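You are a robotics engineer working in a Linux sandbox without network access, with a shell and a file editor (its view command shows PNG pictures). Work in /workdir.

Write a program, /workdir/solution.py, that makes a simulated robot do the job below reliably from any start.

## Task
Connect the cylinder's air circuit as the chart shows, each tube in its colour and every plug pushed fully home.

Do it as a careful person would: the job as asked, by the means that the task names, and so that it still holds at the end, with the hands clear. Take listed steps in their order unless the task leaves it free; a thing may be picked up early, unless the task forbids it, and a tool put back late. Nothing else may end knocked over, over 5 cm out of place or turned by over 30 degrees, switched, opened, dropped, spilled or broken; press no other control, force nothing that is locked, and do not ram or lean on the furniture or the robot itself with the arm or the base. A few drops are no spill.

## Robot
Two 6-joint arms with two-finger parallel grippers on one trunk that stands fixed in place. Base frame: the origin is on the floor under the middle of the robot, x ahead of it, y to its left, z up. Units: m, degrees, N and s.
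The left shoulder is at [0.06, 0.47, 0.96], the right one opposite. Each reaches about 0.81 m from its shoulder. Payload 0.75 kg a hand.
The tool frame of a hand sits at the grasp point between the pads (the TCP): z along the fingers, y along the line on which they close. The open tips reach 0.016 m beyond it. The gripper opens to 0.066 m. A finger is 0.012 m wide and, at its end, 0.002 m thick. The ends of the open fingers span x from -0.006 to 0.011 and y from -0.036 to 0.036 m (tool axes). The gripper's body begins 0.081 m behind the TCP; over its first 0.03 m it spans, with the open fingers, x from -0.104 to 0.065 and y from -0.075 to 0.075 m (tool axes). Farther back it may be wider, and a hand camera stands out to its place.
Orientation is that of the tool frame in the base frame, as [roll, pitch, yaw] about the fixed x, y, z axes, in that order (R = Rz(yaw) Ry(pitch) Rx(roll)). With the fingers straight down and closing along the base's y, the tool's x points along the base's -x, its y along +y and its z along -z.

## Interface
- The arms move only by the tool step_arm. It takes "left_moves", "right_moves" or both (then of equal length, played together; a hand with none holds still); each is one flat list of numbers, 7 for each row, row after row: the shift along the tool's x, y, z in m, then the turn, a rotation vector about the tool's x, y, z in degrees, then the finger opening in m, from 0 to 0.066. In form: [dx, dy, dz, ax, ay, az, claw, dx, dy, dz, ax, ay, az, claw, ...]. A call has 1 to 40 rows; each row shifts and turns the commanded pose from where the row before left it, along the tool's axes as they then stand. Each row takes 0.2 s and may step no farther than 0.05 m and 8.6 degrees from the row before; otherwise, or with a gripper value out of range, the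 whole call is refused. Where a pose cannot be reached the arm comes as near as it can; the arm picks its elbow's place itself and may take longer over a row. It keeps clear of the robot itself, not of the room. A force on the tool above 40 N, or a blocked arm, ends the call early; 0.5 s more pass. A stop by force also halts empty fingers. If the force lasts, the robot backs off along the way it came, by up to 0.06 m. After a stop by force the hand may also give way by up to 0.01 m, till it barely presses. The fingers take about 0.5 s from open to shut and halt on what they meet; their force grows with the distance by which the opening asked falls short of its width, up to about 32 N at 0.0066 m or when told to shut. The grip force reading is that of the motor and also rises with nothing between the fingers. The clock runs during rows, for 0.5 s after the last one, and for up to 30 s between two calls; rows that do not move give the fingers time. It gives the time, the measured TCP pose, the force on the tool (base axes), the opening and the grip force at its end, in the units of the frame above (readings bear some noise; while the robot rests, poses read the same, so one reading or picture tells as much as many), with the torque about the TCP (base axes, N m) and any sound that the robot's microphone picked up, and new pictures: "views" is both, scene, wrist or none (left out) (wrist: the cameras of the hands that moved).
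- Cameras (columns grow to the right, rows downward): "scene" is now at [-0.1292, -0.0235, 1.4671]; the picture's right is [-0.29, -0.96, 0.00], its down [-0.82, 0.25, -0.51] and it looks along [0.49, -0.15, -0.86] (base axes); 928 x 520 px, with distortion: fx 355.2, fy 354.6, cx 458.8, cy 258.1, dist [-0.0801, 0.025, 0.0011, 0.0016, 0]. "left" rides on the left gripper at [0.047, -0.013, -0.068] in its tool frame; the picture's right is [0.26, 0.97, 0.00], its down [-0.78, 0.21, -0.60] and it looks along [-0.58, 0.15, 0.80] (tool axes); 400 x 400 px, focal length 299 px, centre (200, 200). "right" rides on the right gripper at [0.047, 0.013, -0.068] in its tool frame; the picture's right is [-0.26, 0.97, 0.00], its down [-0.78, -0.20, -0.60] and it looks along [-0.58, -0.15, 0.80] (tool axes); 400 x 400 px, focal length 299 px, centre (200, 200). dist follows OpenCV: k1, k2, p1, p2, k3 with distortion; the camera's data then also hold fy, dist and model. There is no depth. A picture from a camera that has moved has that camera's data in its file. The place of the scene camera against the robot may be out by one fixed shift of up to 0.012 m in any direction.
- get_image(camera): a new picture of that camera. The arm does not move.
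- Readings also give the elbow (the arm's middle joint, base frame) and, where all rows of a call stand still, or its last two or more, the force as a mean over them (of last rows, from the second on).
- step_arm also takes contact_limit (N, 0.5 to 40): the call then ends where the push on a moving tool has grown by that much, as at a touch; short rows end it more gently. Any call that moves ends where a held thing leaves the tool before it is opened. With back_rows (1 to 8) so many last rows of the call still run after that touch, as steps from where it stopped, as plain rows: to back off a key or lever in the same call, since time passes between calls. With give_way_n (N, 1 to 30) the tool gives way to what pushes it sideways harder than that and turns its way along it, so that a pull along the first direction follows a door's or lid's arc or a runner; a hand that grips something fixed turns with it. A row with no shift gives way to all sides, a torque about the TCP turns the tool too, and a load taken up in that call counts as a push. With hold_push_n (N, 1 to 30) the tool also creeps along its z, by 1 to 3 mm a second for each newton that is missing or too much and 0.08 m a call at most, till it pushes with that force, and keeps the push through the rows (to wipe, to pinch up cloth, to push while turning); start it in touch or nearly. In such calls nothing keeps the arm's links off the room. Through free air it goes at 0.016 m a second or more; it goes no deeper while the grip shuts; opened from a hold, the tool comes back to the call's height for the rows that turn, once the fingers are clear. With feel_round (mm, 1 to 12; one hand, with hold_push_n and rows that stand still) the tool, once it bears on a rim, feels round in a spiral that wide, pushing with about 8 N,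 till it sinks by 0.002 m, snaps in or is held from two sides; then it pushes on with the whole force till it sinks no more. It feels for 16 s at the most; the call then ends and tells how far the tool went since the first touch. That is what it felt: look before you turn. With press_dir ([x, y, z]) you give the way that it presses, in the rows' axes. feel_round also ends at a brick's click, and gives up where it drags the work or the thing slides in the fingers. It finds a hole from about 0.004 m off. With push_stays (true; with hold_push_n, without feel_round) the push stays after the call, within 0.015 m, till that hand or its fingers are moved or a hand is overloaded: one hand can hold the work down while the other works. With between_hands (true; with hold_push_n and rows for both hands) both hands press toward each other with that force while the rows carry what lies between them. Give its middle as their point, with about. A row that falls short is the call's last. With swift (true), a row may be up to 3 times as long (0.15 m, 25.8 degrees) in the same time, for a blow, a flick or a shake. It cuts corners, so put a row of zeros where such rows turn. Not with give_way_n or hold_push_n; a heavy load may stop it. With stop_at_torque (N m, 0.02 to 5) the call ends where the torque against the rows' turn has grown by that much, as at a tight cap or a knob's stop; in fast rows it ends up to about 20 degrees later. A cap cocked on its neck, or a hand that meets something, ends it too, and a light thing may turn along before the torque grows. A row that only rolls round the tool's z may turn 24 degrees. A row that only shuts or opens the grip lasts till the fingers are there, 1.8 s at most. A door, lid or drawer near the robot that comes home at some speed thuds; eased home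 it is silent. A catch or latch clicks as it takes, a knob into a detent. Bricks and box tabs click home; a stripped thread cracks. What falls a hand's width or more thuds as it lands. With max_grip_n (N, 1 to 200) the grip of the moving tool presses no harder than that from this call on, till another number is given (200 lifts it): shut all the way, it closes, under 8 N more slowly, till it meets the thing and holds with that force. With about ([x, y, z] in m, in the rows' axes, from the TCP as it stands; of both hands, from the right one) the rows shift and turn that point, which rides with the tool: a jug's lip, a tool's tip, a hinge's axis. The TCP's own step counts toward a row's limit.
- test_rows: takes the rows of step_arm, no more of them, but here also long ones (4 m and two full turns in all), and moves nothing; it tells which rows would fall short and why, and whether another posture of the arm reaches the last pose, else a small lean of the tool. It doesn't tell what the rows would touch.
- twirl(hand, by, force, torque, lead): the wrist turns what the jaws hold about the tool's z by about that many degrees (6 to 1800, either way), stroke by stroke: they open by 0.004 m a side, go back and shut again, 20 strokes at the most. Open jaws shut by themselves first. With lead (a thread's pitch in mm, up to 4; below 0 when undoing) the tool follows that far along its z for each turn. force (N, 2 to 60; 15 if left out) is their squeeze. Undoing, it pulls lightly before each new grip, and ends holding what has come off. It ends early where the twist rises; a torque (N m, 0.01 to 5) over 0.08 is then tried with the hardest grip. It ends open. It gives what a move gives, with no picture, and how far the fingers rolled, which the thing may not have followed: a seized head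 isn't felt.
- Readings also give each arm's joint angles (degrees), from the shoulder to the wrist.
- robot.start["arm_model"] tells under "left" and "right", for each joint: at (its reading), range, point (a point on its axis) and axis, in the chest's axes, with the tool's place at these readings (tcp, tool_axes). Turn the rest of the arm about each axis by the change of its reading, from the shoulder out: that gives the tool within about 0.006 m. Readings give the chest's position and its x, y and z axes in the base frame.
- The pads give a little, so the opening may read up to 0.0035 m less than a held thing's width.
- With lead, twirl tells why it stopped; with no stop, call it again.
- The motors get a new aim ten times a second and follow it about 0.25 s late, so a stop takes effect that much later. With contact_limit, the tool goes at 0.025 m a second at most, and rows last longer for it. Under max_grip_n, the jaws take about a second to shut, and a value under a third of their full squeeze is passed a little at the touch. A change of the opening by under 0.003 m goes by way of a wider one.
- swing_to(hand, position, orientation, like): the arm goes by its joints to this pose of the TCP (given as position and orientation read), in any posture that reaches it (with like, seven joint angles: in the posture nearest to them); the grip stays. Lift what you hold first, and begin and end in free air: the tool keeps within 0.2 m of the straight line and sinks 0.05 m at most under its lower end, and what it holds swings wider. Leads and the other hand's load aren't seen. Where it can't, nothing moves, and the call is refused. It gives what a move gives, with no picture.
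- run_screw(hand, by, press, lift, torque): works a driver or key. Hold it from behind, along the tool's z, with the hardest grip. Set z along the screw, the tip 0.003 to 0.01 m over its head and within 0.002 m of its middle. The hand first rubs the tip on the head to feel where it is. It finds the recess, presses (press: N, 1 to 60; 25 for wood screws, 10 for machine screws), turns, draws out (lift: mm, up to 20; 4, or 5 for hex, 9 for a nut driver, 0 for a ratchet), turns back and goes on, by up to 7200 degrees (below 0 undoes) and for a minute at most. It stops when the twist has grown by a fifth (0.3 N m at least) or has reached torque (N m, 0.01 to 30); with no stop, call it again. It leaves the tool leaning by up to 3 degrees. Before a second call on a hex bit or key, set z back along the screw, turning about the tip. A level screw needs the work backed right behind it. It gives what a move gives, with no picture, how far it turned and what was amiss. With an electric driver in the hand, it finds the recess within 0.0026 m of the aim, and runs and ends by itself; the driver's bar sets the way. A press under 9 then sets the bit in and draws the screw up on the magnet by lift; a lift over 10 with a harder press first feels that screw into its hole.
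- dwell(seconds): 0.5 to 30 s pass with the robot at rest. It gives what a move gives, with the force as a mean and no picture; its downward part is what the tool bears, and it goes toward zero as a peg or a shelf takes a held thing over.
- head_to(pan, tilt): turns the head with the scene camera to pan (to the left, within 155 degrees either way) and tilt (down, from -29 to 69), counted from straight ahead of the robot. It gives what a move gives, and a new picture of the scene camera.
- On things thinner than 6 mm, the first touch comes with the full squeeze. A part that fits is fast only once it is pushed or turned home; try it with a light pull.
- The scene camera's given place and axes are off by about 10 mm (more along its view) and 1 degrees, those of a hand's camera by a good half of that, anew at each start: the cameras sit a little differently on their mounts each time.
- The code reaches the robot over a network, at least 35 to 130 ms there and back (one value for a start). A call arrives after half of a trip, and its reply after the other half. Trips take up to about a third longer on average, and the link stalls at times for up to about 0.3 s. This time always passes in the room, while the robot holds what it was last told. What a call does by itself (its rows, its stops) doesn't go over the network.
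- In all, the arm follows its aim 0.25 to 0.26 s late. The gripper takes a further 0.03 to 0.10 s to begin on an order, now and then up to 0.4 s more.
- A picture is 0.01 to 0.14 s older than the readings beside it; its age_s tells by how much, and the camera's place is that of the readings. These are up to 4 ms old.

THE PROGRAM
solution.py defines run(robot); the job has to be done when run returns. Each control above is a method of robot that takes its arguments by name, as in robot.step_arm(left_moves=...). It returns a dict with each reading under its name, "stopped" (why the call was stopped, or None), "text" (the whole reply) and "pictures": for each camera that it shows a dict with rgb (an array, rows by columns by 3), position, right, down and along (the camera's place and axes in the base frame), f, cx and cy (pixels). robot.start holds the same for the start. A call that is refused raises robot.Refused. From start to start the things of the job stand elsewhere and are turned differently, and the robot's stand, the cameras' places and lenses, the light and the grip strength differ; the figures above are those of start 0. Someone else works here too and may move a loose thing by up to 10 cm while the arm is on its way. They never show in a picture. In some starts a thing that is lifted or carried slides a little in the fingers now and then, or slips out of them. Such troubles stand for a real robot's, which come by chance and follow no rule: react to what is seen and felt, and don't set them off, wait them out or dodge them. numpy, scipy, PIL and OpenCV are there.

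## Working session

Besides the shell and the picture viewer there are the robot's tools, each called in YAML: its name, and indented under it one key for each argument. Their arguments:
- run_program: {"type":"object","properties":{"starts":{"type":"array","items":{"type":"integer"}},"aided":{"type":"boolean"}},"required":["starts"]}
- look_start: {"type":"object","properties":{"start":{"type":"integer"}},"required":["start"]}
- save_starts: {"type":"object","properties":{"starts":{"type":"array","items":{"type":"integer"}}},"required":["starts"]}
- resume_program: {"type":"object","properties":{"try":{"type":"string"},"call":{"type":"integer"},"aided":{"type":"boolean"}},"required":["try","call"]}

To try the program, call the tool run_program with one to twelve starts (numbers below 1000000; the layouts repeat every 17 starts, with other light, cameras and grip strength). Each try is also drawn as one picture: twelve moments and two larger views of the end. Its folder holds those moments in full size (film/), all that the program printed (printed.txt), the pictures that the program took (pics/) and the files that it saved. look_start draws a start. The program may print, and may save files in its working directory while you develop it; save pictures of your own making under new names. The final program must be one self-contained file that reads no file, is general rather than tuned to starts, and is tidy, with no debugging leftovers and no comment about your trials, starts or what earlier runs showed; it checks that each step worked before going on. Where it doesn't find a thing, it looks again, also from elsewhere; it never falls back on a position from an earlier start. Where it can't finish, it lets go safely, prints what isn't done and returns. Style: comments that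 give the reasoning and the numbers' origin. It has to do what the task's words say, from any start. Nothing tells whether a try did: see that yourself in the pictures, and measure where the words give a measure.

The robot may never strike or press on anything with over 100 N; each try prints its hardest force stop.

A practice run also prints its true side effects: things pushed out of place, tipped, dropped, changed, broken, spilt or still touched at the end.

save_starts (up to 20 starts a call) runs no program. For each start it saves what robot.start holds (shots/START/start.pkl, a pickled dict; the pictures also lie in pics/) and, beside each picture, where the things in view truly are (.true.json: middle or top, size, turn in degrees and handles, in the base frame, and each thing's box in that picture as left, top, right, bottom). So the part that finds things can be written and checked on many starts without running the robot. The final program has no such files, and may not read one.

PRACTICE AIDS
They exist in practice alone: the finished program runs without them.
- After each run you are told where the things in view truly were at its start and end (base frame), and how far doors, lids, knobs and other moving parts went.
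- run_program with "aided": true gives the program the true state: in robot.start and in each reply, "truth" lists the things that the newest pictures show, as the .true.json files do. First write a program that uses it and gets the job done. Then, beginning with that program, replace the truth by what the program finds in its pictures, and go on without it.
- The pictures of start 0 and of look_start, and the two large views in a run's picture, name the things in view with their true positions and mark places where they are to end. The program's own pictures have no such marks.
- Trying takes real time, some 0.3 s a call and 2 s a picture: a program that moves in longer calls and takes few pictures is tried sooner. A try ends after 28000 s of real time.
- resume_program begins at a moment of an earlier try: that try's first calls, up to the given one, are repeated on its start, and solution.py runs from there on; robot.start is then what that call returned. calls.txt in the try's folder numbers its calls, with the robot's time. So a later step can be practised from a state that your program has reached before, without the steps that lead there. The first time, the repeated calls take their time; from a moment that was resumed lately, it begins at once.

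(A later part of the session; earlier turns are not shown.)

```bash
cd /workdir && cmp solution.py runs/047_start195/solution.py && echo "same file" ; cat > /tmp/chk047.py <<'E'
import numpy as np
# tube by tube as reported: blue, blue, yellow, red, red
D={
195:[(.431,.12,.799),(.346,.14,.799),(.355,-.088,.799),(.346,.09,.8),(.381,-.024,.799),(.431,.078,.799),(.521,.045,.799),(.407,-.066,.799),(.407,-.112,.799),(.521,-.075,.799)],
196:[(.346,.09,.799),(.431,.07,.799),(.355,-.138,.799),(.346,.039,.799),(.381,-.074,.799),(.431,.028,.799),(.521,-.005,.799),(.407,-.116,.799),(.407,-.162,.799),(.521,-.125,.799)],
197:[(.446,.19,.799),(.531,.171,.799),(.455,-.038,.799),(.446,.14,.799),(.481,.026,.799),(.531,.128,.799),(.621,.095,.799),(.507,-.016,.799),(.507,-.062,.799),(.621,-.025,.799)],
198:[(.396,.19,.799),(.481,.17,.799),(.405,-.038,.799),(.396,.14,.799),(.431,.026,.799),(.481,.128,.799),(.571,.095,.799),(.457,-.016,.799),(.457,-.062,.799),(.571,-.025,.799)],
199:[(.346,.09,.799),(.431,.07,.8),(.355,-.138,.799),(.346,.04,.799),(.431,.028,.799),(.381,-.074,.8),(.521,-.005,.799),(.407,-.116,.799),(.407,-.162,.799),(.521,-.125,.799)],
200:[(.531,.02,.799),(.446,.04,.799),(.455,-.188,.799),(.446,-.01,.799),(.481,-.124,.799),(.531,-.022,.799),(.507,-.166,.799),(.621,-.055,.799),(.507,-.212,.799),(.621,-.175,.799)],
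201:[(.481,.07,.799),(.396,.09,.799),(.405,-.138,.799),(.396,.039,.799),(.431,-.074,.799),(.481,.027,.8),(.457,-.116,.799),(.571,-.005,.799),(.457,-.162,.799),(.571,-.125,.799)],
202:[(.431,.02,.799),(.346,.04,.799),(.355,-.188,.8),(.346,-.01,.799),(.381,-.124,.799),(.431,-.022,.799),(.521,-.055,.799),(.407,-.166,.799),(.407,-.212,.799),(.521,-.175,.799)],
203:[(.431,.22,.799),(.346,.24,.799),(.355,.012,.799),(.346,.189,.799),(.381,.076,.799),(.431,.178,.799),(.407,.034,.799),(.521,.145,.799),(.521,.025,.799),(.407,-.012,.799)],
204:[(.531,.07,.799),(.446,.09,.799),(.455,-.138,.799),(.446,.04,.799),(.481,-.074,.799),(.531,.028,.799),(.621,-.005,.799),(.507,-.115,.799),(.507,-.162,.799),(.621,-.125,.799)],
205:[(.531,.07,.799),(.446,.09,.799),(.455,-.138,.799),(.446,.04,.799),(.481,-.074,.799),(.531,.028,.799),(.507,-.116,.799),(.621,-.005,.799),(.507,-.162,.799),(.621,-.125,.799)],
206:[(.481,.12,.799),(.396,.14,.799),(.405,-.088,.799),(.396,.09,.799),(.431,-.024,.799),(.481,.079,.799),(.571,.045,.799),(.457,-.066,.799),(.571,-.075,.799),(.457,-.112,.799)]}
P=dict(M14=(0,0),P1=(.05,.144),A=(-.035,.164),M1=(-.026,-.064),B=(-.035,.114),P2=(.05,.102),C=(.14,.069),M4=(.026,-.042),M2=(.026,-.088),R=(.14,-.051))
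N=list(P);Q=np.array([P[n] for n in N])
for s,v in D.items():
    v=np.array(v);xy=v[:,:2]-v[:,:2].mean(0)+Q.mean(0)
    d=np.linalg.norm(xy[:,None]-Q[None],axis=2);k=d.argmin(1)
    print(s,[c+':'+'-'.join(sorted((N[k[2*i]],N[k[2*i+1]]))) for i,c in enumerate('bbyrr')],'worst %.1f mm'%(d.min(1).max()*1e3),'z',v[:,2].min(),v[:,2].max())
E
python3 /tmp/chk047.py; grep -n -A8 '^TUBES\|^CIRCUIT' solution.py | head -30
for s in $(seq 195 206); do echo "== $s"; cut -c1-160 runs/047_start$s/printed.txt | tail -n +1 | grep -v -i 'is in\|plugged' | head -12; done; echo; cat runs/047_start203/printed.txt | cut -c1-160; head -5 runs/047_start203/calls.txt | cut -c1-200; grep -il 'left the tool' runs/047_*/calls.txt runs/045_*/calls.txt runs/046_*/calls.txt
```

```text
same file
195 ['b:A-P1', 'b:B-M1', 'y:M14-P2', 'r:C-M4', 'r:M2-R'] worst 0.0 mm z 0.799 0.8
196 ['b:A-P1', 'b:B-M1', 'y:M14-P2', 'r:C-M4', 'r:M2-R'] worst 0.9 mm z 0.799 0.799
197 ['b:A-P1', 'b:B-M1', 'y:M14-P2', 'r:C-M4', 'r:M2-R'] worst 0.9 mm z 0.799 0.799
198 ['b:A-P1', 'b:B-M1', 'y:M14-P2', 'r:C-M4', 'r:M2-R'] worst 0.0 mm z 0.799 0.799
199 ['b:A-P1', 'b:B-M1', 'y:M14-P2', 'r:C-M4', 'r:M2-R'] worst 0.0 mm z 0.799 0.8
200 ['b:A-P1', 'b:B-M1', 'y:M14-P2', 'r:C-M4', 'r:M2-R'] worst 0.0 mm z 0.799 0.799
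201 ['b:A-P1', 'b:B-M1', 'y:M14-P2', 'r:C-M4', 'r:M2-R'] worst 0.8 mm z 0.799 0.8
202 ['b:A-P1', 'b:B-M1', 'y:M14-P2', 'r:C-M4', 'r:M2-R'] worst 0.0 mm z 0.799 0.8
203 ['b:A-P1', 'b:B-M1', 'y:M14-P2', 'r:C-M4', 'r:M2-R'] worst 0.9 mm z 0.799 0.799
204 ['b:A-P1', 'b:B-M1', 'y:M14-P2', 'r:C-M4', 'r:M2-R'] worst 0.9 mm z 0.799 0.799
205 ['b:A-P1', 'b:B-M1', 'y:M14-P2', 'r:C-M4', 'r:M2-R'] worst 0.0 mm z 0.799 0.799
206 ['b:A-P1', 'b:B-M1', 'y:M14-P2', 'r:C-M4', 'r:M2-R'] worst 0.9 mm z 0.799 0.799
366:CIRCUIT = [("red", "R", "M2"), ("red", "C", "M4"), ("yellow", "M14", "P2"), ("blue", "P1", "A"), ("blue", "M1", "B")]
367-PORT_COLOUR = {name: colour for colour, *ports in CIRCUIT for name in ports}
368-COLOURS = sorted(set(PORT_COLOUR.values()))
369-
370-# The board is one fixed assembly, square to the bench; only its place varies. Its measures, from the hand
371-# cameras' pictures, are in mm from the top of port M14: ports as (x, y), parts as (x0, x1, y0, y1, top).
372-TABLE, PORT_TOP = 0.740, 0.791
373-PORTS = {name: np.array([x, y, 0]) / 1000 for name, (x, y) in {
374-    "M14": (0, 0), "M1": (-26, -64), "M4": (26, -42), "M2": (26, -88), "C": (140, 69), "R": (140, -51),
== 195
== 196
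== 197
== 198
== 199
== 200
== 201
== 202
== 203
== 204
== 205
== 206

1 3.1 s swing_to
2 3.8 s step_arm
3 6.1 s swing_to
4 6.8 s step_arm
5 8.0 s head_to
```

```bash
cd /workdir && ls runs/047_start195 runs/047_start195/film && python3 - <<'E'
from PIL import Image, ImageDraw
import glob
tiles=[]
for s in range(195,207):
    f=sorted(glob.glob(f'runs/047_start{s}/film/*'))
    f=[x for x in f if x.endswith(('.png','.jpg'))]
    im=Image.open(f[-1]).convert('RGB')
    w,h=im.size
    c=im.crop((int(w*.28),int(h*.18),int(w*.72),int(h*.78))).resize((480,368),Image.LANCZOS)
    ImageDraw.Draw(c).text((4,4),f'{s} {f[-1].split("/")[-1]}',fill=(255,255,0))
    tiles.append(c)
M=Image.new('RGB',(480*4,368*3))
for i,t in enumerate(tiles): M.paste(t,(480*(i%4),368*(i//4)))
M.save('/tmp/ends047.png')
E
```

```text
runs/047_start195:
calls.txt
film
film.png
pics
printed.txt
solution.py

runs/047_start195/film:
00_0s.png
01_35s.png
02_66s.png
03_118s.png
04_175s.png
05_231s.png
06_298s.png
07_406s.png
08_541s.png
09_673s.png
10_710s.png
11_768s.png
```

View /tmp/ends047.png

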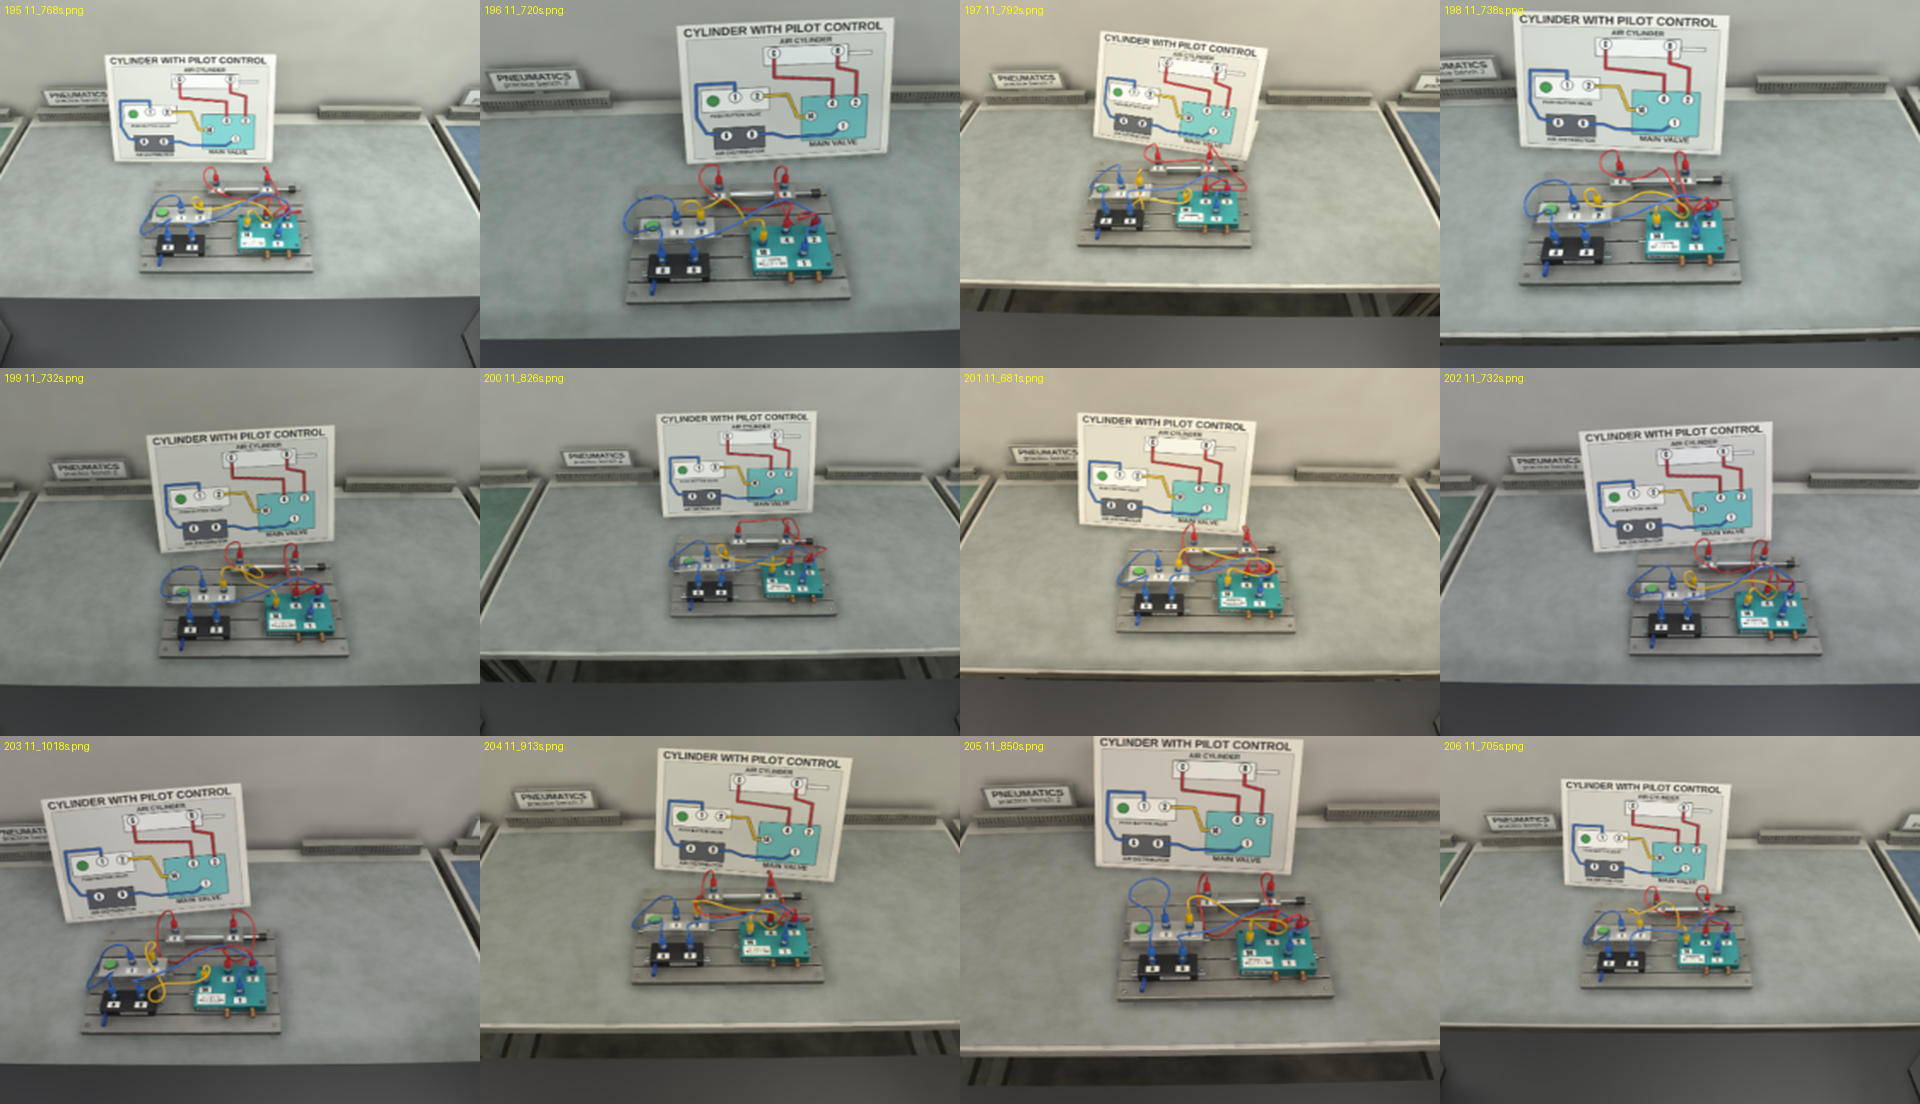

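```bash
cd /workdir && wc -c runs/047_start*/printed.txt | head -14; for s in $(seq 195 206); do echo -n "$s: "; awk '{print $4}' runs/047_start$s/calls.txt | sort | uniq -c | tr '\n' ' '; echo; done; sed -n '/^def run/,$p' solution.py; ls runs/047_start203/pics | head -5; ls runs/047_start203/pics | wc -l
```

```text
0 runs/047_start195/printed.txt
0 runs/047_start196/printed.txt
0 runs/047_start197/printed.txt
0 runs/047_start198/printed.txt
0 runs/047_start199/printed.txt
0 runs/047_start200/printed.txt
0 runs/047_start201/printed.txt
0 runs/047_start202/printed.txt
0 runs/047_start203/printed.txt
0 runs/047_start204/printed.txt
0 runs/047_start205/printed.txt
0 runs/047_start206/printed.txt
0 total
195:       9 dwell      88 get_image       1 head_to     272 step_arm      15 swing_to 
196:       9 dwell      88 get_image       1 head_to     288 step_arm      15 swing_to 
197:      13 dwell     102 get_image       1 head_to     325 step_arm      17 swing_to 
198:       9 dwell      88 get_image       1 head_to     295 step_arm      15 swing_to 
199:      10 dwell      89 get_image       1 head_to     278 step_arm      15 swing_to 
200:      13 dwell     106 get_image       1 head_to     325 step_arm      20 swing_to 
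201:       9 dwell      88 get_image       1 head_to     282 step_arm      15 swing_to 
202:      10 dwell      89 get_image       1 head_to     276 step_arm      15 swing_to 
203:       5 dwell     107 get_image       1 head_to     385 step_arm      17 swing_to 
204:       9 dwell     108 get_image       1 head_to     345 step_arm      18 swing_to 
205:      10 dwell     102 get_image       1 head_to     325 step_arm      17 swing_to 
206:       9 dwell      88 get_image       1 head_to     279 step_arm      15 swing_to 
def run(robot):
    job = Job(robot)
    if not any(job.survey() for _ in range(2)):
        job.withdraw()
        print("Not done: the board was not found, so no tube is connected.")
        return
    job.connect_all()
    job.withdraw()
    for colour, *ports in job.unfinished():
        print(f"Not done: the {colour} tube between {ports[0]} and {ports[1]}.")
000_left.json
000_left.png
000_right.json
000_right.png
000_scene.json
222
```

View /workdir/runs/047_start203/film.png

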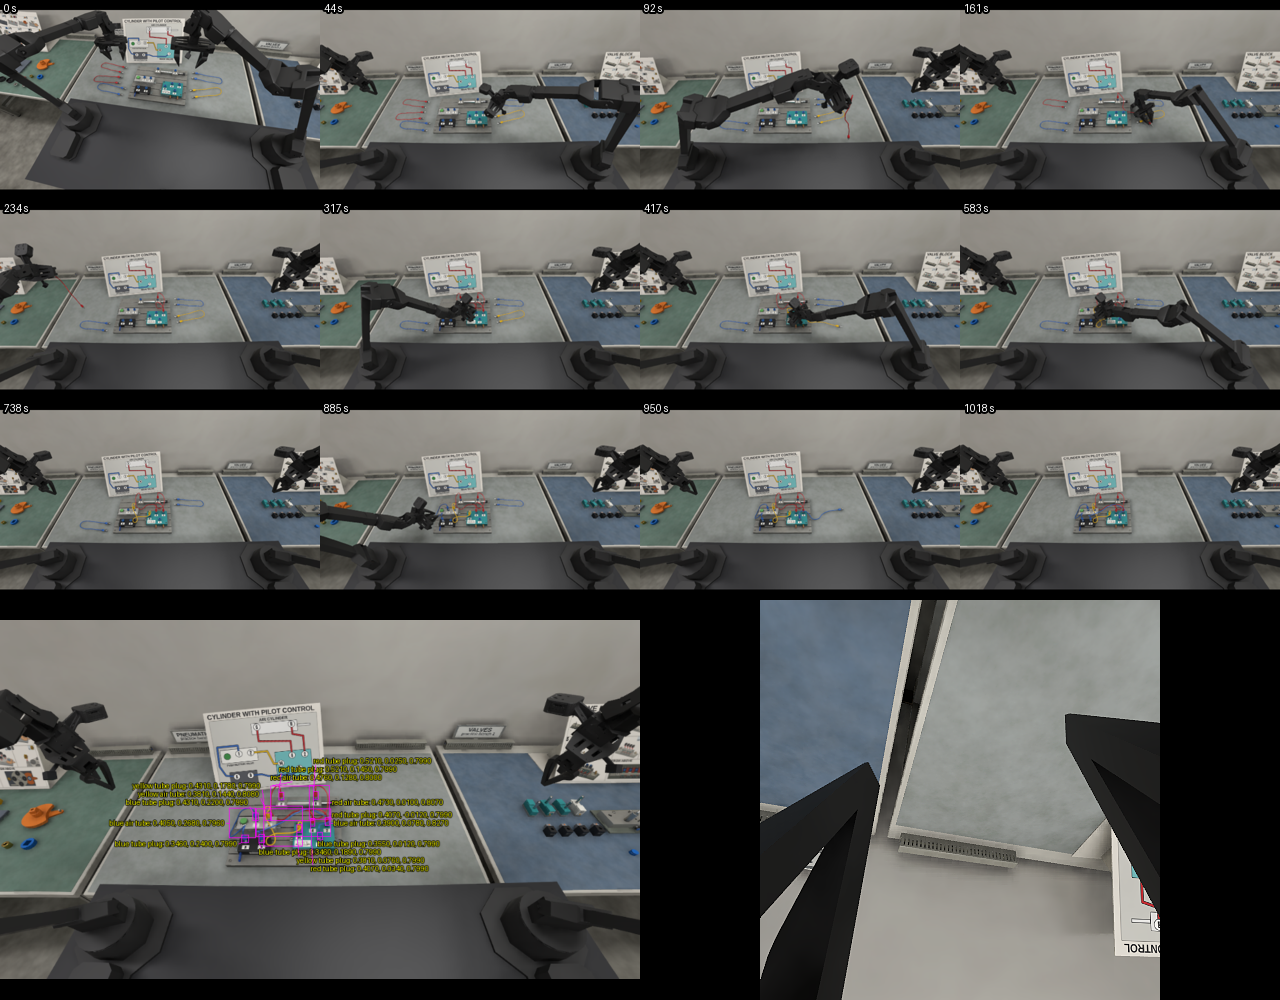

